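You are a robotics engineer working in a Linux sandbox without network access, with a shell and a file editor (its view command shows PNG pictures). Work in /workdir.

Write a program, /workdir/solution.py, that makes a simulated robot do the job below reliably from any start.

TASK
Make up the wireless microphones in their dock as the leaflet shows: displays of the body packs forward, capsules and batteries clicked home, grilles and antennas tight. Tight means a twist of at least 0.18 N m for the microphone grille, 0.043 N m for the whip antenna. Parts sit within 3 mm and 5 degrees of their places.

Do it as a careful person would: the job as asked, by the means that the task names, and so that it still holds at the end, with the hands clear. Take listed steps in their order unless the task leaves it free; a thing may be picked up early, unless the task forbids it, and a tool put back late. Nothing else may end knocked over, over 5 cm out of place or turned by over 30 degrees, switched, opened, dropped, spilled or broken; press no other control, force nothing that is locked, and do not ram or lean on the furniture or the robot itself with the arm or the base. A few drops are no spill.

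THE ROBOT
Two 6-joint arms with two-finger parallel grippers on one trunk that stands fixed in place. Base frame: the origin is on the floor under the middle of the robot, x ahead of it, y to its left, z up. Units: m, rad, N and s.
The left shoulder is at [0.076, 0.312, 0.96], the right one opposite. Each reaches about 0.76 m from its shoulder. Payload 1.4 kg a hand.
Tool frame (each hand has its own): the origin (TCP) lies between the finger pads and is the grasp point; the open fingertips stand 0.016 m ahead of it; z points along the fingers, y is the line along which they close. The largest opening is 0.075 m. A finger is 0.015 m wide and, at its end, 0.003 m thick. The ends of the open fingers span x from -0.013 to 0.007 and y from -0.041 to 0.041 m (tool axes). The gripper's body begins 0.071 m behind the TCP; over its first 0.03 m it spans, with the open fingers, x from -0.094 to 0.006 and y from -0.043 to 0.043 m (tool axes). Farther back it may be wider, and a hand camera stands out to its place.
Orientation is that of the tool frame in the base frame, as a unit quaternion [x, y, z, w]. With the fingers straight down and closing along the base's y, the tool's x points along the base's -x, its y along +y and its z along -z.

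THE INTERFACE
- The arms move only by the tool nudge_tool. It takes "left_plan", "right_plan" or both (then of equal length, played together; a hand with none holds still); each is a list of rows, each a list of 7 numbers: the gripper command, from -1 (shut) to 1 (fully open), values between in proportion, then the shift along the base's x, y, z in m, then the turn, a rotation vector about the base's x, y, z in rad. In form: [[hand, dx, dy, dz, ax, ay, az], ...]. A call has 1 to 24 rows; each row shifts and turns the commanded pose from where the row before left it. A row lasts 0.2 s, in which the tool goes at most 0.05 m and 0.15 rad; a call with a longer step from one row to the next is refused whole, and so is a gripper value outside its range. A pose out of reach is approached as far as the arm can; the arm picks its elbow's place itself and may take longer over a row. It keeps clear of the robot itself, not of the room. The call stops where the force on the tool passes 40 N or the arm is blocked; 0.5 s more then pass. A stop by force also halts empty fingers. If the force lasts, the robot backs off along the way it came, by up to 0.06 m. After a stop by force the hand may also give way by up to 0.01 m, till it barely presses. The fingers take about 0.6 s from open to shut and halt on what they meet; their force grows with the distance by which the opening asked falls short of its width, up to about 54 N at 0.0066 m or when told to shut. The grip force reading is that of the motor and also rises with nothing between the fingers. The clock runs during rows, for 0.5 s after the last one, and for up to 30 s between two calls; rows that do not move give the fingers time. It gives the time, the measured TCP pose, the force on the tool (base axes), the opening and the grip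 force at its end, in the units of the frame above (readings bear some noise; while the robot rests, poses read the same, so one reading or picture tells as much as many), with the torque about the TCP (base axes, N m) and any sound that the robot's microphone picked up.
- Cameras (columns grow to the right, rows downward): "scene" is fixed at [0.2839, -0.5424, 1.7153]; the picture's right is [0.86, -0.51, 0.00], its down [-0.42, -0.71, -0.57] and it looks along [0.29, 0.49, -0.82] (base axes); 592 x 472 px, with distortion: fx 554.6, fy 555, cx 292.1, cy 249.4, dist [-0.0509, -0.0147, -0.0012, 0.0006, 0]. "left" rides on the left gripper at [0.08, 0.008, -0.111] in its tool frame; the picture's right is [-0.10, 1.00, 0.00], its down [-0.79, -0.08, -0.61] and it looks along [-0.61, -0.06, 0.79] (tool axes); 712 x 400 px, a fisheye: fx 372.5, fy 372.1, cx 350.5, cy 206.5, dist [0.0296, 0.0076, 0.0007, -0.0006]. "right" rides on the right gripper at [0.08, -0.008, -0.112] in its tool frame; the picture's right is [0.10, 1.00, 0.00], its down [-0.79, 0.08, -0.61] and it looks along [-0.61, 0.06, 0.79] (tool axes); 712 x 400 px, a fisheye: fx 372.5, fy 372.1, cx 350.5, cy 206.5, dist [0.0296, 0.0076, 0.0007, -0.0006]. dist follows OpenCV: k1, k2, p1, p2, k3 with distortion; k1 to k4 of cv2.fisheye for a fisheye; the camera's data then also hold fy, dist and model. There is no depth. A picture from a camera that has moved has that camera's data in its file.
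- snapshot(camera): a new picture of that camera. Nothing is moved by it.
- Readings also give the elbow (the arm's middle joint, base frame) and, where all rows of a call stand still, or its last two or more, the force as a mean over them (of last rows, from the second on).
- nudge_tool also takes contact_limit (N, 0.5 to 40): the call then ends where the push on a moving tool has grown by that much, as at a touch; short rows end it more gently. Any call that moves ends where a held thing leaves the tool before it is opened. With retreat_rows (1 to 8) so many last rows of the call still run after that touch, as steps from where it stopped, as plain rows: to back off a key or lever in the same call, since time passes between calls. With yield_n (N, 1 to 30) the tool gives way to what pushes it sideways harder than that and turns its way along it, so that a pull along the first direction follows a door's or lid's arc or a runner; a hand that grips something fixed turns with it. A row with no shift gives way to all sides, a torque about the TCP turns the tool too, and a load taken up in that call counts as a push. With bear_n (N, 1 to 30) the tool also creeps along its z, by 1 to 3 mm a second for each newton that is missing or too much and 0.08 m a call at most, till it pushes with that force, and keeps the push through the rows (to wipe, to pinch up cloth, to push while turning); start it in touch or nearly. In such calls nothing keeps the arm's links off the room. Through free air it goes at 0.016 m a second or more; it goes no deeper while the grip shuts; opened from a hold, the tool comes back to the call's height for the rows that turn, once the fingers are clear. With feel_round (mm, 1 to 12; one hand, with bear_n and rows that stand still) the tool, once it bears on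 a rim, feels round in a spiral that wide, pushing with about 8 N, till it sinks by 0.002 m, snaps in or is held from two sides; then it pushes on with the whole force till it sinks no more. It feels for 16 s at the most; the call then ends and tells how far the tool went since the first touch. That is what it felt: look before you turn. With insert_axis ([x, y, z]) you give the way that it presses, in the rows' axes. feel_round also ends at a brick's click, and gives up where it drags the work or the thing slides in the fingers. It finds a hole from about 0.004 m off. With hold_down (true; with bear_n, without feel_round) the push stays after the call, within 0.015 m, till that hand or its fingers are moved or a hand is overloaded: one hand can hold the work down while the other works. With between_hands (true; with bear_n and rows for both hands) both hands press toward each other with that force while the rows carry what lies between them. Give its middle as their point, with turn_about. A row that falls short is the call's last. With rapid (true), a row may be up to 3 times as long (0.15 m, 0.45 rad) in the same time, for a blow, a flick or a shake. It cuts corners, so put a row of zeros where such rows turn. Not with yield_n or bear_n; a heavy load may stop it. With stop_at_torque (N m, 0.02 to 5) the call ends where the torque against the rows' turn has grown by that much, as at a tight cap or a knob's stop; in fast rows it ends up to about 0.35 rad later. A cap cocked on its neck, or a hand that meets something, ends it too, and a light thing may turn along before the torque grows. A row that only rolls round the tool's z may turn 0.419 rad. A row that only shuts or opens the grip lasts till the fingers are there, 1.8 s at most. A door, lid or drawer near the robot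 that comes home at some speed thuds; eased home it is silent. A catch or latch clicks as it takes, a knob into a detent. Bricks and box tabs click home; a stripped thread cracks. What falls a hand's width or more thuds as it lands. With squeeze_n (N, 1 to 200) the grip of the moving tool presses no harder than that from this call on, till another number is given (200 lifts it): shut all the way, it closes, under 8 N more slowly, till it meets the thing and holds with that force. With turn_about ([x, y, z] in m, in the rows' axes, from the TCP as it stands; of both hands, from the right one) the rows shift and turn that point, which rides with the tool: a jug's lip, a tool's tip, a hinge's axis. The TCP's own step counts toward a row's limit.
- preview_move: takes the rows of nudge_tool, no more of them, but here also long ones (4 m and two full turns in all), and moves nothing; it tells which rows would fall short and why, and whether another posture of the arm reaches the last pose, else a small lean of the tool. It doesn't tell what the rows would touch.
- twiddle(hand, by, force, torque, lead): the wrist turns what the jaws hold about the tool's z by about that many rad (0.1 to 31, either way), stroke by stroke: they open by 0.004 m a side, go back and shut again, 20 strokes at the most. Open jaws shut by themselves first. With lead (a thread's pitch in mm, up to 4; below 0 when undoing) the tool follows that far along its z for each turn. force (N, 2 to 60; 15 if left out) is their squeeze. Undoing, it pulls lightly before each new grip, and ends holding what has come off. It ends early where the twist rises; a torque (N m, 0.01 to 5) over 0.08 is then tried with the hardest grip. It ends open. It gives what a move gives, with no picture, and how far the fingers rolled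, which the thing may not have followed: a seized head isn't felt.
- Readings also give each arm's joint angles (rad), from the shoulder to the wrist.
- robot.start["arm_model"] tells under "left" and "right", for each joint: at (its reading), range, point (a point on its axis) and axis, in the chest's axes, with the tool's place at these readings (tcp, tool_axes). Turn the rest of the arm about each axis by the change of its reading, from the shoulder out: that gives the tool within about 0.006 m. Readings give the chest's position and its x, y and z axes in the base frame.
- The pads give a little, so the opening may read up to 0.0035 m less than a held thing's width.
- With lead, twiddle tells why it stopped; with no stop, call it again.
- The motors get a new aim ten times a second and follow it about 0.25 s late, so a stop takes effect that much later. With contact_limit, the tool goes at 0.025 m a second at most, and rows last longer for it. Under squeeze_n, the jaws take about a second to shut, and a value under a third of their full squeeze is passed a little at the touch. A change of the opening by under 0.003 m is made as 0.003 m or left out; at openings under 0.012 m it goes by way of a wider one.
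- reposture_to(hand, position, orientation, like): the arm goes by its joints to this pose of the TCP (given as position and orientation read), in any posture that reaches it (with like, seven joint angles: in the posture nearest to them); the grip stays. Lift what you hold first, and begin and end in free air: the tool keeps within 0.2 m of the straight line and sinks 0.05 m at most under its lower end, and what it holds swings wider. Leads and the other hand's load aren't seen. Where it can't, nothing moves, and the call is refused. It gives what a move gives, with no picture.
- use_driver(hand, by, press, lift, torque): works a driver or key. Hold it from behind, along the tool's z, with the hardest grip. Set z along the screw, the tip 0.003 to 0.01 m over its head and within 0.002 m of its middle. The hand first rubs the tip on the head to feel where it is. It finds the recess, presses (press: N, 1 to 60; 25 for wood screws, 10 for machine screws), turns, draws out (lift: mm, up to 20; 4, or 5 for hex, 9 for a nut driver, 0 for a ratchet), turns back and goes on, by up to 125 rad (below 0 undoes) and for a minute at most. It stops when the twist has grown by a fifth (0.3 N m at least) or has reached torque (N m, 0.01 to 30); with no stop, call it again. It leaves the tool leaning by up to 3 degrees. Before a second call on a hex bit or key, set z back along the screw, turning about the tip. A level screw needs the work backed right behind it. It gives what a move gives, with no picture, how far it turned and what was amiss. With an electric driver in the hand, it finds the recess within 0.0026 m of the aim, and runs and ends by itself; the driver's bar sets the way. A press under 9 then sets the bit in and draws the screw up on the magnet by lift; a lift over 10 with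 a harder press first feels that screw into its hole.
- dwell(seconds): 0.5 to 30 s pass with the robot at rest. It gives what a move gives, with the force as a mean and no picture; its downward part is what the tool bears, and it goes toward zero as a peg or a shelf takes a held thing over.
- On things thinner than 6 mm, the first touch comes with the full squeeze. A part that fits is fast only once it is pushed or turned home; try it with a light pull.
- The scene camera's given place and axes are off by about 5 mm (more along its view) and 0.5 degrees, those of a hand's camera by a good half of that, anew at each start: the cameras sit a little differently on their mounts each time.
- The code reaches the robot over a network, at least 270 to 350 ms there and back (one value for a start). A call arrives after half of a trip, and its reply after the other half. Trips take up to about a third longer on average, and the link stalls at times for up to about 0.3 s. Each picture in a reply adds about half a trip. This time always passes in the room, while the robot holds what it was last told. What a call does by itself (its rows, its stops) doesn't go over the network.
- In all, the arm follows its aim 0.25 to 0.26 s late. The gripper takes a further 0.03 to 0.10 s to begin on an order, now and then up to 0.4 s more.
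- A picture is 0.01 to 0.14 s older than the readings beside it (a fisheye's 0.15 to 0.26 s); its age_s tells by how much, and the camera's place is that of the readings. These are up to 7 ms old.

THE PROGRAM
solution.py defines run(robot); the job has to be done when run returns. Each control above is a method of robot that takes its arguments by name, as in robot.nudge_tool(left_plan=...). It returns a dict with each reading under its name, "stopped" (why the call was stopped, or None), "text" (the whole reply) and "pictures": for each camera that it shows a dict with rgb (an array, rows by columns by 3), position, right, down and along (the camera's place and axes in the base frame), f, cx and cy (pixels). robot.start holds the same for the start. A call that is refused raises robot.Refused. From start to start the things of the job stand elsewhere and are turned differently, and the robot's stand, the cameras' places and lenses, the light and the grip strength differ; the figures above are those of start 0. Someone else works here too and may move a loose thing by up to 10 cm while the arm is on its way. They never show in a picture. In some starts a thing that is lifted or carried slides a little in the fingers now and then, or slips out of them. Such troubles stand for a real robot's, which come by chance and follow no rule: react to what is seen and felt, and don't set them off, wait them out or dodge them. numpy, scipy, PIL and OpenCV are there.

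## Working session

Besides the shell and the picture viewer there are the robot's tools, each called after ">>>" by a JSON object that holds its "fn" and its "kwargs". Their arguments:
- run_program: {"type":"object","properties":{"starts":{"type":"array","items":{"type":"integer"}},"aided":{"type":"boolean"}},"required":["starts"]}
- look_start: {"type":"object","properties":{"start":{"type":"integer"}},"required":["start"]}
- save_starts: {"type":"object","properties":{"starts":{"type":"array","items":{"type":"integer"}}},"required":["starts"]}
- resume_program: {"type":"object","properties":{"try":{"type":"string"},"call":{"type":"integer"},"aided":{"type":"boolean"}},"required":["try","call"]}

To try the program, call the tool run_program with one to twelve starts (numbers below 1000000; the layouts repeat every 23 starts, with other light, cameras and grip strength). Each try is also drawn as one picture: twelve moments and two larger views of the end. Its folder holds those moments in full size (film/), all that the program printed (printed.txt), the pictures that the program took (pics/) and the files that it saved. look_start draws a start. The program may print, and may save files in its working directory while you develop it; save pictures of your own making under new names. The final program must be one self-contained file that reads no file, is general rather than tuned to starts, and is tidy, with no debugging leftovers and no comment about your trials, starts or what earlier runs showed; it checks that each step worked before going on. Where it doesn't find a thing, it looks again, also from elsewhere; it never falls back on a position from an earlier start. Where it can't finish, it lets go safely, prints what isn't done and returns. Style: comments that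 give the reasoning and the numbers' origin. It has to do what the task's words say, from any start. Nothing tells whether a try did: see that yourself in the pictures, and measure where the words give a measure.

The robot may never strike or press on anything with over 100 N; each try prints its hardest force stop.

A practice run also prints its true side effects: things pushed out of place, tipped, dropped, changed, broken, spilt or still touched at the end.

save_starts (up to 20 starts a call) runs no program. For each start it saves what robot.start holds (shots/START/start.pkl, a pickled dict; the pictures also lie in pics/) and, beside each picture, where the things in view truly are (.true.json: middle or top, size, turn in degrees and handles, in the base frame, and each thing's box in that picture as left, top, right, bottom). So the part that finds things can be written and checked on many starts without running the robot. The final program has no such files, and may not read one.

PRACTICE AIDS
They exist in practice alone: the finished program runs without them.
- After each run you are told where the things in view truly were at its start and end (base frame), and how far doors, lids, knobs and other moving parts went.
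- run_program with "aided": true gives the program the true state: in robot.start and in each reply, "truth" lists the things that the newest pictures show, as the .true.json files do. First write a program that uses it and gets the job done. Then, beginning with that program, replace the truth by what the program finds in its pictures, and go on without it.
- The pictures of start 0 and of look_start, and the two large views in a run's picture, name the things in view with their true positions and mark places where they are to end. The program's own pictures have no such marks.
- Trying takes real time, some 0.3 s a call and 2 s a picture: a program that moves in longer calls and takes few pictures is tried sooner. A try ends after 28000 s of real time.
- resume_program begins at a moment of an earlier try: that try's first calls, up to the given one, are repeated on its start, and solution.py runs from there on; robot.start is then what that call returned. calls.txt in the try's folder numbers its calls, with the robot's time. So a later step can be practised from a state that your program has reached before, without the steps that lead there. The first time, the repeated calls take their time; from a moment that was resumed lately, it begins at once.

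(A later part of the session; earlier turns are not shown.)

```bash
cd /workdir && python3 - <<'E'
import sys; sys.path.insert(0,'dev')
from ed import *
between('src/c_vision2.py','def table_misfit','@cache','''def table_in(view):
    """The picture's tints, brought to the usual exposure, and how badly each fits the table.

    The table's own hue is taken from the picture, since a bright exposure washes it out. Shade deepens it.
    """
    tints, usual = tint(view.smooth), tint(TABLE_COLOUR)
    green = tints[(tints[..., 0] < -0.1) & (tints[..., 1] < -0.05) & (tints[..., 2] > 4.2)]
    own = np.median(green[::7], 0) if len(green) > 0.03 * view.size.prod() else usual
    tints[..., 2] += usual[2] - own[2]
    shade = usual[2] - tints[..., 2]
    deep = np.clip(tints[..., :2] @ own[:2] / (own[:2] @ own[:2]), 0.85, 1.3 + np.clip(shade, 0, 1))
    off = np.sum((tints[..., :2] - deep[..., None] * own[:2]) ** 2, -1) / (0.035 + 0.03 * np.clip(shade, 0, 1)) ** 2
    return tints, off + (np.maximum(np.abs(shade - 0.4) - 0.7, 0) / 0.15) ** 2


''')
between('src/c_vision2.py','class Canvas',None,'''class Canvas:
    """A picture together with the best account of each pixel so far: how far off it is and how badly it fits."""

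    def __init__(self, view):
        self.view = view
        self.tints, self.table = table_in(view)
        self.misfit, self.depth = np.minimum(self.table, UNEXPLAINED), np.full(self.table.shape, np.inf)
        self.pixels = np.stack(np.meshgrid(*map(np.arange, view.size)), -1).reshape(-1, 2)
        self.rays = view.rays(self.pixels)

    def under(self, pixels):
        """Row and column for each position, and whether it lies in the picture."""
        column, row = np.moveaxis(np.clip(np.rint(pixels), 0, self.view.size - 1).astype(int), -1, 0)
        return (row, column), self.view.shows(pixels, 1)

    def within(self, centre, radius):
        """The pixels whose rays pass through a ball."""
        to_centre = centre - self.view.eye
        along = self.rays @ to_centre
        return np.nonzero((to_centre @ to_centre - along ** 2 < radius ** 2) & (along > -radius))[0]

    def covered(self, shape, T):
        """The pixels that a body would cover, with its depth and colour there."""
        near = self.within(place(T, shape.centre), shape.radius)
        depth, colour, _ = render(self.view, [(shape, T)], self.pixels[near], shaded=False)
        front = depth < self.depth.flat[near]
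        return near[front], depth[front], colour[front]

    def grown(self, at, pixels):
        mask = np.zeros(self.depth.shape, np.uint8)
        mask.flat[at] = 1
        return cv2.dilate(mask, cv2.getStructuringElement(cv2.MORPH_ELLIPSE, (2 * pixels + 1,) * 2)) > 0

    def paint(self, shape, T):
        """Let a known thing account for its pixels."""
        at, depth, _ = self.covered(shape, T)
        self.depth.flat[at] = depth
        self.misfit[self.grown(at, 2)] = 0

    def blank(self, at, margin):
        """Leave out pixels that the robot may hide."""
        self.depth[self.grown(at, margin)] = 0

    def keep_to(self, outline):
        """Let anything pass beyond this outline of the table (x and y of its corners)."""
        on_level = self.view.on_level(self.pixels, TABLE_Z)[:, :2]
        self.misfit.flat[~inside(outline, on_level)] = 0

    def gain(self, at, expected):
        return np.clip((self.misfit[at] - misfit(self.tints[at], expected)) / 4, -1.2, 1)

    def dabs(self, shape, poses, count):
        """For a stack of poses: the swatches' places, the area in pixels that each shows, their distances and tints."""
        points, normals, tints = (a[:count] for a in swatches(shape))
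        points, normals = place(poses, points), normals @ poses[:, :3, :3].swapaxes(1, 2) / count
        sight = self.view.eye - points
        distance = np.linalg.norm(sight, axis=-1)
        return points, np.maximum(np.sum(normals * sight, -1), 0) * self.view.focal.prod() / distance ** 3, distance, tints

    def rate(self, shape, poses, count=400):
        """For each pose: the evidence in pixels, the share of the thing in view, and the share of that with its colours."""
        points, area, distance, tints = self.dabs(shape, poses, count)
        at, in_picture = self.under(self.view.project(points))
        shown = area * (in_picture & (distance < self.depth[at]))
        own = misfit(self.tints[at], tints)
        evidence = np.sum(shown * np.clip((self.misfit[at] - own) / 4, -1.2, 1), 1)
        match = np.sum(shown * (own < np.minimum(self.table[at], UNEXPLAINED)), 1) / (shown.sum(1) + 1e-6)
        return evidence, shown.sum(1) / (area.sum(1) + 1e-6), match

    def stands_free(self, shape, T):
        """The share of a body's surroundings that is accounted for: it is low where the body is part of a larger one."""
        at = self.covered(shape, T)[0]
        around = self.grown(at, 5) & ~self.grown(at, 2)
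        return np.mean(np.where(self.depth[around] == 0, 0.5, self.misfit[around] < UNEXPLAINED)) if around.any() else 0

    def search(self, shape, rest, allowed, rng):
        """The best poses, at up to six places, of a thing that rests in this way.

        Random poses are put where pixels have the thing's colours; the best at each place breeds, ever more finely.
        """
        coarse = (slice(None, None, 2),) * 2
        hues, shares = np.unique(swatches(shape)[2], axis=0, return_counts=True)
        hopeful = np.any([self.gain(coarse, hue) > 0.5 for hue in hues[shares > 0.15 * shares.sum()]], 0)
        rows, columns = np.nonzero(hopeful & (self.depth[coarse] > 0))
        xy = self.view.on_level(2 * np.c_[columns, rows], TABLE_Z + place(rest, shape.centre)[2])[:, :2]
        xy = xy[allowed(xy)]
        if not len(xy):
            return np.zeros((0, 4, 4))
        # One seed for each cell of the table, so that small patches get as many tries as large ones.
        xy = xy[np.unique(np.rint(xy / (0.15 * shape.radius)), axis=0, return_index=True)[1]]
        count = min(20 * len(xy), 3000)
        tries = np.c_[xy[rng.integers(len(xy), size=count)], rng.uniform(0, 2 * np.pi, count)]

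        def evidence(tries, swatch_count):
            poses = resting(shape, rest, tries[..., :2], tries[..., 2]).reshape(-1, 4, 4)
            return self.rate(shape, poses, swatch_count)[0].reshape(tries.shape[:-1])

        first, best = evidence(tries, 60), []
        while len(best) < 6 and first.max() > 0:
            best.append(tries[first.argmax()])
            first[np.linalg.norm(tries[:, :2] - best[-1][:2], axis=1) < 0.6 * shape.radius] = 0
        best = np.reshape(best, (-1, 3))
        for swatch_count, step in ((80, 0.8), (80, 0.5), (120, 0.3), (200, 0.16), (200, 0.09), (400, 0.05)):
            young = best[:, None] + step * np.array([0.3 * shape.radius, 0.3 * shape.radius, 0.7]) * rng.normal(size=(50, 3))
            young[:, 0] = young[:, 1] = best
            young[:, 1::4, 2] += np.pi
            best = young[np.arange(len(best)), evidence(young, swatch_count).argmax(1)]
        return resting(shape, rest, best[:, :2], best[:, 2])
''')
edit('src/a_geometry.py',('def angle_between','''def inside(outline, xy, margin=0.0):
    """Whether points lie that far within the convex hull of an outline's points."""
    sides = ConvexHull(outline).equations
    return (xy @ sides[:, :2].T + sides[:, 2]).max(-1) < -margin


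def angle_between'''))
edit('src/b_shapes.py',('np.array([105.0, 155.0, 120.0])','np.array([130.0, 165.0, 139.0])'))
E
cat src/g_skills.py
```

```text
# ----------------------------------------------------------------------------
# Seats: where each part belongs, and how it goes in
# ----------------------------------------------------------------------------
class Fit:
    """Heights are in mm above a part's final place: it first meets its seat at `entry`, and goes down to
    `landing` by its own weight or is let go there. `aim` is how exactly it has to be lined up, and `play`
    how far it can shift (mm) and lean (degrees) once it sits."""

    def __init__(self, entry, landing, squeeze, aim, play, **station):
        self.entry, self.landing, self.squeeze, self.aim = entry * MM, landing * MM, squeeze, aim * MM
        self.play, self.station = spread_of(play[0], play[1]), {'gap': RELEASE_GAP, **station}


RING_FIT, PACK_FIT = Fit(20, 0, 15, 0.5, (0.3, 0.3)), Fit(36, 0, 40, 0.5, (0.6, 0.7))
FITS = {
    HANDLE: Fit(36, 0, 40, 0.8, (0.4, 0.4)), RED_RING: RING_FIT, BLUE_RING: RING_FIT,
    CAPSULE: Fit(8, 1.5, 35, 0.5, (0.3, 0.3), pushing=True),
    GRILLE: Fit(36, 3, 30, 0.5, (0.3, 0.3)),
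    BLACK_PACK: PACK_FIT, BEIGE_PACK: PACK_FIT,
    # On its short stud the antenna stands safely only once its thread has caught, so it is turned at once.
    ANTENNA: Fit(6, 1.8, 15, 0.4, (0.15, 0.3), swing=3),
    # The antenna stands 6 mm from the battery's side, so the fingers can only start the battery in its slot.
    BATTERY: Fit(47.5, 35.5, 30, 0.5, (0.3, 0.4), gap=5 * MM),
}


class Seat:
    def __init__(self, world, place_name, shape, below, at=(0, 0, 0)):
        self.world, self.shape, self.below, self.home = world, shape, below, shift(np.multiply(at, MM))
        self.name, self.fit, self.done = '%s %s' % (place_name, shape.name), FITS.get(shape), False

    @property
    def part(self):
        return next((thing for thing in self.world.things if thing.seat is self), None)

    def at(self, height):
        """The pose of a part so high above its place."""
        return self.below.part.T @ self.home @ shift(0, 0, height)

    def miss(self, thing):
        """How far a part's foot is off the seat's axis, how high it is above its place, and how much it leans."""
        local = inverse(self.at(0)) @ thing.T
        return np.hypot(*local[:2, 3]), local[2, 3], angle_between(local[:3, 2], UP)

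    def station(self, thing, grasps=None):
        fit = self.fit
        return Station(self.world, thing, self.at(fit.landing), fit.entry - fit.landing + 0.02, grasps=grasps, **fit.station)


# ----------------------------------------------------------------------------
# Carrying things
# ----------------------------------------------------------------------------
IN_HAND = spread_of((1.2, 0.4, 1.2), (0.6, 1.5, 0.6))  # the jaws fix y; a part can slide and rock between them
FULL_SQUEEZE = 200


class Hands:
    def __init__(self, world):
        self.world = world

    def travel(self, arm, q):
        """Go to a posture by a clear way."""
        route = self.world.route(arm, q)
        if route is None:
            raise Trouble('no clear way for the %s arm' % arm.side)
        arm.follow(route)

    def park(self, arm):
        if np.abs(arm.goal - arm.home).max() > 0.1:
            self.travel(arm, arm.home)

    def go_and_view(self, arm, points, cost):
        """Bring an arm's camera to where it sees the points."""
        for q in islice(self.world.viewpoints(arm, np.array(points), cost), 3):
            route = self.world.route(arm, q)
            if route:
                arm.follow(route)
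                return True
        return False

    def call_witness(self, arm, points):
        """A camera judges distance poorly, so the free hand's looks on from the side. Gives the arms that look."""
        sight = points[0] - arm.camera.T[:3, 3]
        heading = np.arctan2(sight[1], sight[0])
        came = self.go_and_view(arm.partner, points, lambda azimuth, elevation, distance: (
            10 * distance + 3 * np.cos(azimuth - heading) ** 2 + 2 * np.abs(elevation - 20 * DEG)))
        return [arm.partner, arm] if came else [arm]

    def see(self, arm, thing):
        length, share = self.world.look(arm).get(thing, (0, 0))
        if length < 8 or share < 0.45:
            raise Trouble('the %s is not where it was thought to be' % thing.name)

    def check_load(self, arm):
        """Make sure that the thing is still in the hand, and see how it lies there now."""
        thing = arm.load
        if arm.width < arm.load_width - 5 * MM:
            self.unload(arm)
            self.world.forget(thing)
            raise Trouble('the %s slipped out of the %s hand' % (thing.name, arm.side))
        thing.shake(1.5)
        self.see(arm, thing)

    def approach(self, arm, thing, grasp, width, gap):
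        """Bring the open jaws round a thing, looking again on the way in."""
        world, opening = self.world, min(width + gap, WIDEST)
        if abs(arm.width - opening) > 2 * MM:
            arm.open_to(opening)
        self.travel(arm, arm.joints(thing.T @ grasp @ shift(0, 0, -BACK_OFF)))
        for back, within in ((0.022, 2 * MM), (0, 1 * MM)):
            self.see(arm, thing)
            T = thing.T @ grasp @ shift(0, 0, -back)
            path = arm.line(T)
            if joint_room(path).min() < 0.02 or world.room(arm, path, opening, low=True).min() < -1.5 * MM:
                raise Trouble('the %s lies otherwise than planned for' % thing.name)
            arm.go(T, 0.5, within)
        if np.linalg.norm((arm.T - T)[:3, 3]) > 4 * MM:
            raise Trouble('the fingers did not get round the %s' % thing.name)

    def grip(self, arm, thing, width, squeeze):
        arm.shut(squeeze)
        if not -5 * MM < arm.width - width < 3 * MM:
            arm.open_to(width + RELEASE_GAP)
            raise Trouble('the jaws did not close on the %s' % thing.name)

    def pick(self, arm, thing, start, g):
        """Take a thing from its station in grasp number g, and lift it."""
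        grasp, width = start.grasps.T[g], start.grasps.width[g]
        thing.origin = thing.origin @ inverse(thing.T) @ start.pose_for(self.world.arms.index(arm), g)
        self.park(arm.partner)
        self.approach(arm, thing, grasp, width, start.gap)
        self.grip(arm, thing, width, FITS[thing.shape].squeeze)
        # Closing centres the part and turns it square to the pads; the rest stays as it lay.
        miss = gap(inverse(arm.T) @ thing.T @ grasp, np.eye(4)) * [1, 0, 1, 0, 1, 0]
        thing.rest_on(arm, small_move(miss) @ inverse(grasp), IN_HAND, np.zeros(3))
        thing.seat, arm.load, arm.load_width = None, thing, arm.width
        arm.lag.carry(0.6)
        arm.go(shift(0, 0, start.lift) @ arm.T)
        self.check_load(arm)

    def tool_for(self, arm, T):
        """The tool pose that gives the held thing the pose T."""
        return T @ inverse(arm.load.local)

    def held_grasp(self, arm):
        return Grasps([(inverse(arm.load.local), arm.load_width + MM, 0.0)])

    def carry_to(self, arm, T):
        """Bring the held thing to a pose in the air; if it has slid on the way, allow for that."""
        self.travel(arm, arm.joints(self.tool_for(arm, T)))
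        self.check_load(arm)

    def unload(self, arm):
        arm.load = None
        arm.lag.carry(0)

    def back_off(self, arm):
        path = arm.line(arm.T @ shift(0, 0, -BACK_OFF), arm.T)
        reachable = np.cumprod(joint_room(path) > 0).sum()
        arm.follow(path[:max(reachable, 1)], speed=0.5)

    def let_go(self, arm, gap):
        self.unload(arm)
        arm.open_to(arm.width + gap + 1.5 * MM)
        self.back_off(arm)
        arm.allow_for_strain()

    def put_down(self, arm, T):
        thing = arm.load
        self.carry_to(arm, shift(0, 0, 0.03) @ T)
        arm.go(self.tool_for(arm, shift(0, 0, 0.006) @ T), within=2 * MM)
        arm.follow(arm.line(self.tool_for(arm, shift(0, 0, -0.003) @ T)), speed=0.2, free=False)
        thing.rest_on(None, shift(*(thing.T - T)[:2, 3], 0) @ T, RESTING)
        thing.shake(2)
        self.let_go(arm, APPROACH_GAP / 2)
        self.see(arm, thing)

    def stops(self, thing, grasps=None):
        """Stations where a thing could be put down on the way."""
        shape = thing.shape
        return [Station(self.world, thing, resting(shape, rest, xy, heading), grasps=grasps, toll=1.2)
                for xy in self.world.free_spots(thing) for rest in RESTS.get(shape, [UPRIGHT])
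                for heading in ([0] if shape in ROUND and rest is UPRIGHT else np.arange(0, 360, 20) * DEG)]

    def set_aside(self, arm, wanted=None):
        """Put the held thing down at the wanted pose or, if it lies in the hand unfit for that, wherever it can go."""
        a, grasp = self.world.arms.index(arm), self.held_grasp(arm)
        stops = sorted(self.stops(arm.load, grasp), key=lambda stop: stop.best()[a, 0])
        if wanted is not None:
            stops.insert(0, Station(self.world, arm.load, wanted, grasps=grasp))
        for stop in stops:
            if stop.best()[a, 0] < NO and stop.check().best()[a, 0] < NO:
                return self.put_down(arm, stop.pose_for(a, 0))
        raise Trouble('no place to put the %s down' % arm.load.name)

    def plan(self, thing, seat):
        """Legs that bring a thing to its seat. Between close neighbours the jaws open less."""
        goal, stops = seat.station(thing), self.stops(thing)
        lift = FITS[thing.shape].entry + 0.01 if thing.parent and thing.shape is not ANTENNA else 0.03
        for opening in (APPROACH_GAP, RELEASE_GAP):
            legs = plan_legs(Station(self.world, thing, thing.T, lift, opening), goal, stops)
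            if legs:
                return legs
        return None

    def fetch(self, things, seat):
        """Get one of the things into a hand that can seat it. Gives that arm and the part's spin on the seat."""
        for _ in range(5):
            thing, legs = next(((t, legs) for t in things for legs in [self.plan(t, seat)] if legs), (None, None))
            if not legs:
                raise Trouble('no grasp brings a %s to its place' % seat.shape.name)
            a, g, start, end = legs[0]
            arm, things = self.world.arms[a], [thing]
            print('  legs', [(self.world.arms[l[0]].side, int(TILTS[l[1] % len(TILTS)] / DEG + .5), int(l[1] // len(TILTS)), round(float(l[2].best()[l[0], l[1]]), 1), round(float(l[3].best()[l[0], l[1]]), 1)) for l in legs])  # DEV
            self.pick(arm, thing, start, g)
            if len(legs) > 1:
                self.set_aside(arm, end.T)
                continue
            goal = seat.station(thing, self.held_grasp(arm)).check()
            if goal.best()[a, 0] < NO:
                return arm, inverse(goal.T) @ goal.pose_for(a, 0)
            self.set_aside(arm)
        raise Trouble('the %s took too many grasps' % seat.shape.name)
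```

```bash
cd /workdir && python3 - <<'E'
import sys; sys.path.insert(0,'dev')
from ed import *
s=open('src/e_world.py').read()
i=s.index('    def room(self')
open('src/e_world.py','w').write('''

# ----------------------------------------------------------------------------
# How much room a posture leaves, and ways between postures
# ----------------------------------------------------------------------------
class World(Sight):
'''+s[i:].replace(' + self.clutter',''))
between('src/b_shapes.py','# How each part may safely','def resting','''def upside_down(shape):
    return shift(0, 0, shape.size[2]) @ rot_x(np.pi)


# How each part may safely be put down (the handle's taper lifts its top a little), and how else it may
# come to lie when it falls.
UPRIGHT = np.eye(4)
RESTS = {HANDLE: [lying(15, 2 / 135)], CAPSULE: [lying(10), UPRIGHT], ANTENNA: [lying(6.4)],
         BATTERY: [lying(7, 0, np.pi / 2)]}
FALLEN_PACK = [lying(12, 0, np.pi / 2), lying(15.7, 0, -np.pi / 2), lying(32), lying(32, 0, np.pi)]
FALLS = {CAPSULE: [upside_down(CAPSULE)], GRILLE: [lying(17, 0.2)], BLACK_PACK: FALLEN_PACK, BEIGE_PACK: FALLEN_PACK,
         BATTERY: [UPRIGHT, upside_down(BATTERY), lying(18.1)]}
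ROUND = (HANDLE, RED_RING, BLUE_RING, CAPSULE, GRILLE, ANTENNA)
ANTENNA_HOLES = shift(np.array([(-62, 0, 4), (-22, 0, 4)]) * MM)  # in the holder


def alike(shape, A, B):
    """Whether two poses of a shape are about the same, but for its symmetry."""
    across = angle_between(A[:3, 0], B[:3, 0])
    across = 0 if shape in ROUND else min(across, np.pi - across) if shape is BATTERY else across
    return (np.linalg.norm(place(A, shape.centre) - place(B, shape.centre)) < 3 * MM + 0.2 * shape.radius
            and max(across, angle_between(A[:3, 2], B[:3, 2])) < 25 * DEG)


''')
edit('src/c_vision.py',
('''    def rates(self, view, points):
        """Pixels that each edge moves across itself for a twist (shift at the origin, turn) of its body."""
        step = view.project(points + 1e-5 * np.eye(3)[:, None]) - view.project(points)
        slope = np.einsum('knd,nd->nk', step, self.normals) / 1e-5
        return np.c_[slope, np.cross(points, slope)]

''',''),
('J, pixels = edges.rates(view, points), view.project(points)',"J, pixels = np.einsum('nd,ndk->nk', edges.normals, view.rates(points)), view.project(points)"),
('''    def rays(self, pixels):''','''    def rates(self, points):
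        """How each point's pixel moves for a twist (shift at the base's origin, turn) of what it lies on."""
        step = self.project(points + 1e-5 * np.eye(3)[:, None]) - self.project(points)
        slope = step.transpose(1, 2, 0) / 1e-5
        return np.concatenate([slope, np.cross(points[:, None], slope)], -1)

    def grain(self, point):
        """The size of a pixel at that point."""
        return np.linalg.norm(point - self.eye) / self.focal[0]

    def rays(self, pixels):'''),
('def fit_edges(view, camera, frames, screens, slack):','def fit_edges(view, camera, frames, screens):'),
('''    `screens` are further (shape, pose) that only hide things. `slack` is the spread of what a single
    picture may get wrong about a body, since shading and shapes are never modelled exactly. Gives the
    new covariance and, for each frame, the length of edge in view and the share of it that was found.
''','''    `screens` are further (shape, pose) that only hide things. Gives the new covariance and, for each
    frame, the length of edge in view and the share of it that was found.
'''),
('''        middle = adjoint(np.eye(3), place(bodies[i][1], frames[i].shape.centre))
        prior[b, b] += middle @ np.diag(slack ** 2) @ middle.T
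''','''        # Shading and shapes are never modelled exactly, so a picture may have a whole body some 0.4 pixels off.
        middle = place(bodies[i][1], frames[i].shape.centre)
        slack = adjoint(np.eye(3), middle) * spread_of(0.15, 0.25) * max(view.grain(middle) / (0.4 * MM), 1)
        prior[b, b] += slack @ slack.T
'''))
open('src/e_sight.py','w').write('''

# ----------------------------------------------------------------------------
# What lies where, as seen
# ----------------------------------------------------------------------------
# The robot's shelf, column and mast, measured in the scene pictures.
TRUNK = Shape('trunk', [brick((-80, 160), (-470, 470), (850, 900), HAND_COLOUR), tube(90, 0, 860, HAND_COLOUR),
                        tube(35, 900, 1500, HAND_COLOUR, at=(-20, 0))])
# The leaflet is an A3 card that leans back by 28 degrees on a prop; its face looks along -y.
LEAFLET = Shape('leaflet', [Solid([(x, y, z) for x in (-210, 210) for y, z in ((0, 0), (140, 263), (193, 0))],
                                  (205, 200, 190), creases=True, tapered=True)])
STOCK = [LEAFLET, DOCK, HOLDER, RED_RING, BLUE_RING, BLACK_PACK, BEIGE_PACK] + 2 * [HANDLE, CAPSULE, GRILLE, ANTENNA, BATTERY]

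RESTING = spread_of((1.0, 1.0, 0.05), (0.05, 0.05, 1.0))  # on the table: free only to slide and turn
CELL = 0.01
CELLS = np.stack(np.meshgrid(np.arange(0, 1.2, CELL), np.arange(-1, 1, CELL), TABLE_Z), -1)[:, :, 0]


class Thing(Frame):
    def __init__(self, estimate, shape):
        super().__init__(estimate, None, np.eye(4), RESTING, shape)
        self.name, self.seat = shape.name, None
        self.freedom, self.pivot = RESTING, None
        self.grain = np.inf  # of the sharpest picture in which its colours were matched

    def rest_on(self, parent, local, freedom, pivot=None):
        """Set the pose, with the spread by which the thing can move there."""
        self.freedom, self.pivot = freedom, pivot
        self.put(parent, local, freedom, pivot)

    def shake(self, share):
        self.loosen(share * self.freedom, self.pivot)

    def rides_on(self, frame):
        return self.parent is frame or (isinstance(self.parent, Thing) and self.parent.rides_on(frame))

    @property
    def loose(self):
        return self.parent is None or self.parent.shape is HOLDER

    @property
    def middle(self):
        return place(self.T, self.shape.centre)


class Sight:
    def __init__(self, robot):
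        self.robot, self.estimate, self.rng = robot, Estimate(), np.random.default_rng(0)
        self.arms = [Arm(robot, side, self.estimate) for side in BASE]
        self.arms[0].partner, self.arms[1].partner = self.arms[::-1]
        self.fingers = {arm: [Frame(self.estimate, arm, np.eye(4), spread_of(0.2, 0.1), f) for f in FINGERS]
                        for arm in self.arms}
        self.scene = Frame(self.estimate, None, camera_pose(robot.start['pictures']['scene']), spread_of(6, 0.5))
        self.things, self.lost = [], [Thing(self.estimate, shape) for shape in STOCK]
        self.bare = np.zeros(CELLS.shape[:2], bool)  # cells of the table that were seen with nothing on them

    def all(self, shape):
        return [thing for thing in self.things if thing.shape is shape]

    def forget(self, thing):
        self.things.remove(thing)
        self.lost.append(thing)

    def in_view(self, view, thing):
        corners = thing.shape.centre + thing.shape.size / 2 * np.array([[0, 0, 0], *np.eye(3), *-np.eye(3)])
        return view.shows(view.project(place(thing.T, corners))).any()

    def look(self, arm=None):
        """Take a picture with an arm's camera, else the scene camera, and bring all that is known up to date.

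        Gives (edge length, share found) for each thing in view.
        """
        name, camera = (arm.side, arm.camera) if arm else ('scene', self.scene)
        picture = self.robot.snapshot(camera=name)['pictures'][name]
        if arm:
            arm.set_read(camera_pose(picture) @ inverse(arm.mount))  # the same reading with more digits
            for frame, sign in zip(self.fingers[arm], (-1, 1)):
                frame.put(arm, shift(0, sign * arm.width / 2, 0), spread_of((0.2, 0.6, 0.2), 0.1))
        view = self.view = View(picture, camera.T)
        canvas, things = Canvas(view), [thing for thing in self.things if self.in_view(view, thing)]
        for thing in things:
            thing.shake(0.12)
        self.register(canvas, camera, things)
        seen = self.fit(view, camera, things + self.fingers.get(arm, []))
        self.chart(canvas)
        # Edges only polish a pose. Colours tell where a thing has gone, or which way round it lies,
        # so they are asked again when its edges fit poorly or it shows far larger than before.
        doubted = [t for t in things if t.loose and seen[t][0] > 5
                   and (seen[t][1] < 0.55 or view.grain(t.middle) < 0.6 * t.grain)]
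        if (doubted or self.lost) and self.bare.sum() > 100:
            found = self.find(canvas, camera, doubted)
            seen = {**seen, **self.fit(view, camera, found)}
        return {thing: seen[thing] for thing in self.things if thing in seen}

    def pin(self, view, camera, thing, pixel, noise):
        """Take it that a thing's middle is seen at this pixel."""
        view.T = camera.T
        H = view.rates(thing.middle[None])[0] @ (thing.rates() - camera.rates())
        self.estimate.observe(H, H @ self.estimate.x + pixel - view.project(thing.middle), [noise] * 2)
        view.T = camera.T

    def register(self, canvas, camera, things):
        """Where the picture may be off by more than edges can bridge, first bring the things onto their colours.

        Such errors are mostly the camera's, so they shift all things together in a few ways. These are searched.
        """
        view, seeing = canvas.view, camera.rates()
        things = [t for t in things if not t.rides_on(camera.parent or camera) and view.shows(view.project(t.middle))]
        if not things:
            return
        values, vectors = np.linalg.eigh(self.estimate.cov)
        twists = [(t.rates() - seeing) @ vectors * np.sqrt(np.maximum(values, 0)) for t in things]
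        middles = np.array([t.middle for t in things])
        ways, sizes, modes = np.linalg.svd(np.vstack(view.rates(middles) @ twists), full_matrices=False)
        if sizes[0] < 5 * np.sqrt(len(things)):
            return
        self.hide_robot(canvas, camera)
        dabs = [[a[0] for a in canvas.dabs(t.shape, t.T[None], 60)[:3]] + [swatches(t.shape)[2][:60]] for t in things]
        points, area, distance, tints = map(np.concatenate, zip(*dabs))
        pixels, owner = view.project(points), np.repeat(np.arange(len(things)), 60)
        shifts = view.rates(points) @ (twists @ modes[:6].T)[owner]
        area *= render(view, [(t.shape, t.T) for t in things], pixels)[2] == owner
        # Small things pin a picture as well as large ones do.
        area /= np.sqrt(np.bincount(owner, area) + 50)[owner]
        tries, best = self.rng.normal(size=(1500, shifts.shape[2])), None
        for step in (0.5, 0.3, 0.15, 0.08, 0.04):
            at, in_picture = canvas.under(pixels + np.einsum('ndk,tk->tnd', shifts, tries))
            gains = area * in_picture * (distance < canvas.depth[at]) * canvas.gain(at, tints)
            order = np.argsort(0.5 * np.sum(tries ** 2, 1) - gains.sum(1))
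            best, gains = tries[order[0]], gains[order[0]]
            tries = np.vstack([best, np.repeat(tries[order[:20]], 25, 0) + step * self.rng.normal(size=(500, len(best)))])
        matched = np.bincount(owner, gains) > 0.3 * np.bincount(owner, area) + 0.1
        pixels = view.project(middles) + (ways[:, :6] * sizes[:6] @ best).reshape(-1, 2)
        for k in np.nonzero(matched)[0]:
            self.pin(view, camera, things[k], pixels[k], 3 + 0.1 * things[k].shape.radius / view.grain(middles[k]))

    def fit(self, view, camera, frames):
        """Fit the estimate to the picture's edges.

        A thing that fits poorly may have been nudged or caught on a wrong edge, so it gets a second try with
        more play. Whatever still isn't where it should be is left out, and the rest fitted again.
        """
        estimate, seen, retried = self.estimate, {}, False
        screens = [(t.shape, t.T) for t in self.things if t not in frames and self.in_view(view, t)] + [(TRUNK, np.eye(4))]
        for arm in self.arms:
            screens += arm.bodies()[:1] if self.fingers[arm][0] in frames else arm.bodies()
        start = estimate.x.copy()
        while frames:
            cov, length, agreed = fit_edges(view, camera, frames, screens)
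            seen.update(zip(frames, zip(length, agreed)))
            poor = [f for f in frames if isinstance(f, Thing) and seen[f][0] > 15 and seen[f][1] < 0.6]
            wrong = [f for f in frames if seen[f][0] > 0 and seen[f][1] < 0.45]
            if not wrong and (retried or not poor):
                estimate.cov = cov
                break
            estimate.x = start.copy()
            if poor and not retried:
                for thing in poor:
                    thing.shake(2.5)
            else:
                screens += [(f.shape, f.T) for f in wrong]
                frames = [f for f in frames if f not in wrong]
            retried = True
        view.T = camera.T
        return seen

    def chart(self, canvas):
        """Note the cells of the table that show its colour."""
        at, in_picture = canvas.under(canvas.view.project(CELLS))
        green = (in_picture & (canvas.table[at] < 4)).astype(np.uint8)
        self.bare |= cv2.morphologyEx(green, cv2.MORPH_OPEN, np.ones((4, 4))) > 0

    def hide_robot(self, canvas, camera):
        if canvas.depth.min() > 0:
            for arm in self.arms:
                own = arm.camera is camera
                hand = [canvas.covered(*body)[0] for body in arm.bodies()]
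                links = [canvas.within(centre, radius + 0.01) for centre, radius in zip(*arm.balls(arm.q))]
                canvas.blank(np.concatenate(hand + links[9 * own:]), 3 if own else 8)
            canvas.blank(canvas.covered(TRUNK, np.eye(4))[0], 6)

    def offers(self, canvas, thing, outline, near):
        """Poses at which the picture seems to show the thing, as (evidence, pose, parent), the likeliest first."""
        shape, offers = thing.shape, []

        def allowed(xy):
            return inside(outline, xy, -0.05) & (np.linalg.norm(xy - thing.middle[:2], axis=1) < near)

        places = [(1.0, canvas.search(shape, rest, allowed, self.rng), None) for rest in RESTS.get(shape, [UPRIGHT])]
        places += [(0.85, canvas.search(shape, rest, allowed, self.rng), None) for rest in FALLS.get(shape, [])]
        places += [(1.2, holder.T @ ANTENNA_HOLES, holder) for holder in self.all(HOLDER) if shape is ANTENNA]
        for odds, poses, parent in places:
            area = canvas.dabs(shape, poses, 400)[1].sum(1)
            for T, size, evidence, shown, match in zip(poses, area, *canvas.rate(shape, poses)):
                if shown > 0.5 and match > 0.6 and evidence > max(0.25 * size * shown, 20):
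                    if canvas.stands_free(shape, T) > 0.7:
                        offers.append((odds * evidence, T, parent))
        return sorted(offers, key=lambda offer: -offer[0])

    def find(self, canvas, camera, doubted):
        """Look for lost things, and for doubted ones round where they were. Gives the things that got a new pose.

        The thing with the most evidence goes first and takes its pixels from the others.
        """
        view, outline, found = canvas.view, CELLS[self.bare][:, :2], []
        self.hide_robot(canvas, camera)
        canvas.keep_to(outline)
        for thing in self.things:
            if thing not in doubted:
                canvas.paint(thing.shape, thing.T)
        for thing in list(doubted):
            _, shown, match = canvas.rate(thing.shape, thing.T[None])
            if shown < 0.5:
                doubted.remove(thing)
                canvas.paint(thing.shape, thing.T)
            elif match < 0.3:
                doubted.remove(thing)
                self.forget(thing)
        offers = {}
        while True:
            for thing in doubted + list({t.shape: t for t in self.lost}.values()):
                if thing not in offers:
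                    offers[thing] = self.offers(canvas, thing, outline, thing.shape.radius if thing in doubted else np.inf)
            thing = max((t for t in offers if offers[t]), key=lambda t: offers[t][0][0], default=None)
            if thing is None:
                return found
            evidence, T, parent = offers.pop(thing)[0]
            middle = place(T, thing.shape.centre)
            if thing in self.lost or not (alike(thing.shape, T, thing.T)
                                          or canvas.rate(thing.shape, thing.T[None])[0] > evidence):
                self.settle(view, camera, thing, T, parent)
                found.append(thing)
            thing.grain = view.grain(middle)
            doubted = [t for t in doubted if t is not thing]
            canvas.paint(thing.shape, thing.T)
            # Its neighbours in the picture now stand against something known, and the holder's holes come into play.
            offers = {t: o for t, o in offers.items() if o and angle_between(o[0][1][:3, 3] - view.eye, middle - view.eye)
                      * np.linalg.norm(middle - view.eye) > t.shape.radius * 2 + thing.shape.radius}

    def settle(self, view, camera, thing, T, parent):
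        if thing in self.lost:
            self.lost.remove(thing)
            self.things.append(thing)
        if parent:
            thing.rest_on(parent, inverse(parent.T) @ T, spread_of(0.4, 0.7), np.zeros(3))
        else:
            thing.rest_on(None, T, RESTING)
            thing.loosen(spread_of((200, 200, 0), (0, 0, 5)))
            self.pin(view, camera, thing, view.project(thing.middle), 1.5 + 0.03 * thing.shape.radius / view.grain(thing.middle))
''')
edit('src/d_arm.py',("    PASSING = np.array([1.0, 2.5","    PASSING = np.array([1.0, 2.5"),('''    def __init__(self, robot, side, estimate):
        self.robot, self.side, self.estimate = robot''','''    shape = None

    def __init__(self, robot, side, estimate):
        self.robot, self.side, self.estimate = robot'''))
E
grep -n "ROUND\b" src/f_plan.py | head -3
cat > dev/fnd.py <<'E'
# offline survey replay: python3 dev/fnd.py [-v] starts...
from offline import *
G=load(); globals().update(G)
import builtins,time; print=builtins.print
class Replay:
    def __init__(s,n):
        s.start,s.out=pickle.load(open(sorted(glob.glob(f'/workdir/runs/*_start{n}/survey.pkl'))[-1],'rb'))
        s.truth=Fake(int(n)%23).truth
    def snapshot(s,camera): return {'pictures':{camera:s.now['picture']}}
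def errors(w,truth):
    """per thing error after the best rigid alignment in the plane"""
    pairs=[]
    for t in w.things:
        c=[x for x in truth if TRUE_SHAPES.get(x['name']) is t.shape]
        if c: pairs.append((t,min(c,key=lambda x:np.linalg.norm(x['centre']-t.middle))))
    if not pairs: return []
    P=np.array([t.middle[:2] for t,_ in pairs]); Q=np.array([x['centre'][:2] for _,x in pairs]); ok=np.linalg.norm(P-Q,axis=1)<.04
    if ok.sum()>=3:
        a=(P-P[ok].mean(0))@[1,1j]; b=(Q-Q[ok].mean(0))@[1,1j]; r=np.sum((b*a.conj())[ok]); r/=abs(r); e=abs(a*r-b); dy=np.angle(r)
    else: e=np.linalg.norm(P-Q,axis=1); dy=0
    out=[]
    for (t,x),d in zip(pairs,e):
        flag=''
        if t.shape in (DOCK,HOLDER,BLACK_PACK,BEIGE_PACK):
            y=wrap(np.arctan2(t.T[1,0],t.T[0,0])+dy-x['yaw']*DEG)/DEG
            if abs(y)>4: flag+=' yaw%+.0f'%y
        if t.shape is HANDLE:
            y=wrap(np.arctan2(t.T[1,2],t.T[0,2])+dy-(x['yaw']+90)*DEG)/DEG
            if abs(y)>4: flag+=' yaw%+.0f'%y
        tilt=angle_between(t.T[:3,2],UP)/DEG
        if abs(tilt-x['tilt'])>15 or abs(t.middle[2]-x['centre'][2])>.005: flag+=' tilt%.0f/%.0f'%(tilt,x['tilt'])
        out.append((t,d*1e3,flag))
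    return out
def draw(w,view):
    im=view.rgb.copy()
    bodies=[(t.shape,t.T) for t in w.things]
    if bodies:
        e=Edges(view,bodies+[b for a in w.arms for b in a.bodies()],range(len(bodies)),2.)
        if len(e.owner):
            for u in view.project(e.points(bodies)): cv2.circle(im,(int(u[0]*8),int(u[1]*8)),4,(255,0,255),-1,cv2.LINE_8,3)
    return cv2.resize(im,(640,360),interpolation=cv2.INTER_AREA)
def replay(n,verbose=False,hook=None):
    r=Replay(n); w=World(r); ims=[]; t0=time.process_time()
    for k,o in enumerate(r.out):
        r.now=o
        for a,l in zip(w.arms,o['lean']): a.take(o['reply'] if 'left_position' in o['reply'] else o['moved']); a.lean=l
        arm={a.side:a for a in w.arms}.get(o['camera'])
        seen=w.look(arm)
        if hook: hook(w,seen,o)
        if verbose:
            print(k,o['camera'],'%.1fs'%(time.process_time()-t0),'lost',[t.name for t in w.lost],'| off',['%s %.0f%s'%(t.name,d,f) for t,d,f in errors(w,r.truth) if d>6 or f],'| poor',['%s %.0f/%.2f'%(t.name,*v) for t,v in seen.items() if v[0]>5 and v[1]<.55])
            ims.append(draw(w,w.view))
    E=errors(w,r.truth)
    print(n,'%.0fs'%(time.process_time()-t0),'rms %.1f'%np.sqrt(np.mean([d*d for _,d,_ in E if d<10])),'lost',[t.name for t in w.lost],'off',['%s %.0f%s'%(t.name,d,f) for t,d,f in E if d>3 or f],flush=True)
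    if verbose: cv2.imwrite('/workdir/view/a.png',np.vstack([np.hstack(ims[i:i+3]) for i in range(0,9,3)])[...,::-1])
    return w
if __name__=='__main__':
    for n in sys.argv[1:]:
        if n!='-v': replay(n,'-v' in sys.argv)
E
python3 -c "
import pickle
s,o=pickle.load(open('runs/039_start26/survey.pkl','rb')); print(list(o[1]['reply'])[:5], list(o[0]['reply'])[:5])"
```

```text
47:ROUND = (HANDLE, RED_RING, BLUE_RING, CAPSULE, GRILLE, ANTENNA)
59:    if shape not in ROUND:
['stopped', 'text', 'time', 'left_position', 'left_orientation'] ['stopped', 'text', 'time', 'left_position', 'left_orientation']
```

```bash
cd /workdir && python3 - <<'E'
import sys; sys.path.insert(0,'dev')
from ed import *
edit('src/f_plan.py',('ROUND = (HANDLE, RED_RING, BLUE_RING, CAPSULE, GRILLE, ANTENNA)\n',''))
between('dev/dbg.py','def things_from_truth','def overlay','''def things_from_truth(world, truth):
    for t in truth:
        shape = TRUE_SHAPES.get(t['name'])
        if shape and not any(x.shape is shape and np.linalg.norm(x.middle[:2] - t['centre'][:2]) < .02 + .1*(x.shape is LEAFLET) for x in world.things):
            x = next(x for x in world.lost if x.shape is shape); world.lost.remove(x); world.things.append(x); x.rest_on(None, true_pose(t), RESTING)
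''')
between('dev/dbg.py','def look_logged','World.look = look_logged','''def look_logged(self, arm=None):
    t0 = time.process_time(); before = {t: t.T for t in self.things}
    seen = _look(self, arm); LOOKS[0] += 1; k = LOOKS[0]; view = self.view; side = arm.side if arm else 'scene'
    a = arm or self.arms[0]
    bodies = [(t.shape, t.T) for t in self.things] + a.bodies()[::-1] + a.partner.bodies()
    os.makedirs('ov', exist_ok=True)
    cv2.imwrite('ov/%03d.jpg' % k, overlay(view, bodies, len(self.things) + 2)[..., ::-1])
    pickle.dump(dict(picture=self.robot.picture, T=view.T, bodies=[(s.name, T) for s, T in bodies], truth=self.robot.truth, width=a.width, side=side), open('ov/%03d.pkl' % k, 'wb'))
    bad = ['%s %.0f/%.2f' % (f.shape.name, n, a) for f, (n, a) in seen.items() if n > 8 and a < 0.6]
    news = ['-' + t.name for t in before if t not in self.things] + ['+' + t.name for t in self.things if t not in before] + ['~' + t.name for t in self.things if t in before and t.loose and not alike(t.shape, before[t], t.T)]
    print('   look %d [%d] %s %.1fs' % (k, self.robot.n, side, time.process_time() - t0), 'poor:' + ', '.join(bad) if bad else '', ' '.join(news) if k > 2 else '')
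    return seen
''')
E
python3 dev/fnd.py -v 26
```

```text
0 scene 18.9s lost ['red ring', 'capsule', 'antenna', 'battery', 'antenna'] | off ['beige pack 6', 'grille 11 tilt79/0', 'black pack 17 yaw-63', 'battery 398 tilt180/90', 'holder 8', 'capsule 257 tilt180/90'] | poor ['leaflet 74/0.22', 'black pack 31/0.39', 'battery 17/0.49']
1 left 20.6s lost ['red ring', 'capsule', 'antenna', 'battery', 'antenna'] | off ['beige pack 6', 'grille 11 tilt79/0', 'black pack 16 yaw-63', 'battery 398 tilt180/90', 'holder 8', 'capsule 258 tilt180/90'] | poor ['leaflet 75/0.13', 'dock 41/0.44']Traceback (most recent call last):
  File "/workdir/dev/fnd.py", line 59, in <module>
    if n!='-v': replay(n,'-v' in sys.argv)
                ~~~~~~^^^^^^^^^^^^^^^^^^^^
  File "/workdir/dev/fnd.py", line 48, in replay
    seen=w.look(arm)
  File "/tmp/all.py", line 1220, in look
    found = self.find(canvas, camera, doubted)
  File "/tmp/all.py", line 1358, in find
    if thing in self.lost or not (alike(thing.shape, T, thing.T)
                                  ~~~~~^^^^^^^^^^^^^^^^^^^^^^^^^
TypeError: alike() takes 2 positional arguments but 3 were given
```

```bash
cd /workdir && grep -n "alike" src/*.py | cut -c1-150; sed -i 's/\balike(/same_pose(/' src/b_shapes.py src/e_sight.py dev/dbg.py; python3 -m cProfile -s cumtime dev/fnd.py -v 26 | cut -c1-420 | head -42
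```

```text
src/b_shapes.py:207:def alike(shape, A, B):
src/e_sight.py:229:            if thing in self.lost or not (alike(thing.shape, T, thing.T)
src/f_plan.py:54:def alike(shape, T):
src/f_plan.py:87:        self.grasps, self.poses, self.checked = grasps or GRASPS[thing.shape], alike(thing.shape, T), False
0 scene 18.9s lost ['red ring', 'capsule', 'antenna', 'battery', 'antenna'] | off ['beige pack 6', 'grille 11 tilt79/0', 'black pack 17 yaw-63', 'battery 398 tilt180/90', 'holder 8', 'capsule 257 tilt180/90'] | poor ['leaflet 74/0.22', 'black pack 31/0.39', 'battery 17/0.49']
1 left 20.6s lost ['red ring', 'capsule', 'antenna', 'battery', 'antenna'] | off ['beige pack 6', 'grille 11 tilt79/0', 'black pack 16 yaw-63', 'battery 398 tilt180/90', 'holder 8', 'capsule 258 tilt180/90'] | poor ['leaflet 75/0.13', 'dock 41/0.44']
2 left 24.9s lost ['red ring', 'capsule', 'antenna', 'battery', 'antenna'] | off ['beige pack 7', 'grille 9 tilt79/0', 'black pack 17 yaw-63', 'battery 399 tilt180/90', 'holder 8', 'capsule 256 tilt180/90'] | poor ['leaflet 89/0.17', 'battery 38/0.18']
3 left 28.3s lost ['red ring', 'antenna', 'antenna'] | off ['beige pack 6', 'grille 8 tilt79/0', 'black pack 17 yaw-64', 'battery 426', 'holder 8', 'capsule 257 tilt180/90'] | poor ['leaflet 39/0.16', 'beige pack 40/0.53', 'battery 16/0.47']
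4 left 31.9s lost ['red ring', 'antenna', 'antenna'] | off ['beige pack 6', 'black pack 16 yaw-64', 'battery 427', 'holder 7', 'capsule 258 tilt180/90'] | poor ['leaflet 73/0.39', 'battery 17/0.36']
5 right 33.6s lost ['red ring', 'antenna', 'antenna', 'black pack'] | off ['battery 424', 'capsule 264 tilt180/90'] | poor []
6 right 37.9s lost ['red ring', 'antenna', 'antenna', 'black pack', 'capsule'] | off ['battery 424', 'holder 1 yaw-180'] | poor ['leaflet 32/0.31', 'grille 15/0.13', 'battery 33/0.16']
7 right 42.7s lost ['red ring', 'antenna', 'antenna', 'capsule'] | off ['battery 424', 'holder 1 yaw+180', 'black pack 823 yaw-99 tilt90/0'] | poor ['leaflet 53/0.07', 'battery 33/0.09', 'black pack 30/0.51']
8 right 44.3s lost ['red ring', 'antenna', 'antenna', 'capsule'] | off ['battery 424', 'holder 1 yaw-180', 'black pack 823 yaw-100 tilt90/0'] | poor ['leaflet 14/0.17']
26 44s rms 0.6 lost ['red ring', 'antenna', 'antenna', 'capsule'] off ['battery 424', 'holder 1 yaw-180', 'black pack 823 yaw-100 tilt90/0']
         3377065 function calls (3361752 primitive calls) in 27.654 seconds

   Ordered by: cumulative time

   ncalls  tottime  percall  cumtime  percall filename:lineno(function)
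    379/1    0.003    0.000   27.654   27.654 {built-in method builtins.exec}
        1    0.000    0.000   27.654   27.654 fnd.py:1(<module>)
        1    0.004    0.004   27.069   27.069 fnd.py:42(replay)
        9    0.003    0.000   26.848    2.983 all.py:1197(look)
        9    0.005    0.001   23.426    2.603 all.py:1329(find)
      148    0.014    0.000   21.410    0.145 all.py:1311(offers)
      321    0.213    0.001   18.896    0.059 all.py:831(search)
     2219    0.016    0.000   16.620    0.007 all.py:849(evidence)
     2584    3.032    0.001   16.307    0.006 all.py:815(rate)
    87370    6.332    0.000    6.332    0.000 {method 'reduce' of 'numpy.ufunc' objects}
     2944    1.530    0.001    5.797    0.002 all.py:807(dabs)
     4282    3.662    0.001    3.905    0.001 all.py:407(project)
     1172    0.188    0.000    3.384    0.003 all.py:777(covered)
     1335    0.528    0.000    3.255    0.002 all.py:455(render)
     2613    0.092    0.000    3.001    0.001 all.py:766(under)
    16187    0.382    0.000    2.493    0.000 _linalg.py:2623(norm)
      998    0.213    0.000    2.304    0.002 all.py:825(stands_free)
       18    0.001    0.000    2.233    0.124 all.py:1266(fit)
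       35    0.291    0.008    2.193    0.063 all.py:625(fit_edges)
     3071    0.570    0.000    2.115    0.001 all.py:446(shows)
     9494    1.228    0.000    1.918    0.000 all.py:191(hits)
    15127    0.027    0.000    1.699    0.000 fromnumeric.py:2338(sum)
    16469    0.034    0.000    1.682    0.000 fromnumeric.py:69(_wrapreduction)
       13    0.004    0.000    1.606    0.124 all.py:1302(hide_robot)
     3389    0.005    0.000    1.546    0.000 {method 'all' of 'numpy.ndarray' objects}
     3445    0.003    0.000    1.540    0.000 _methods.py:66(_all)
     1674    0.487    0.000    1.208    0.001 all.py:430(rays)
```

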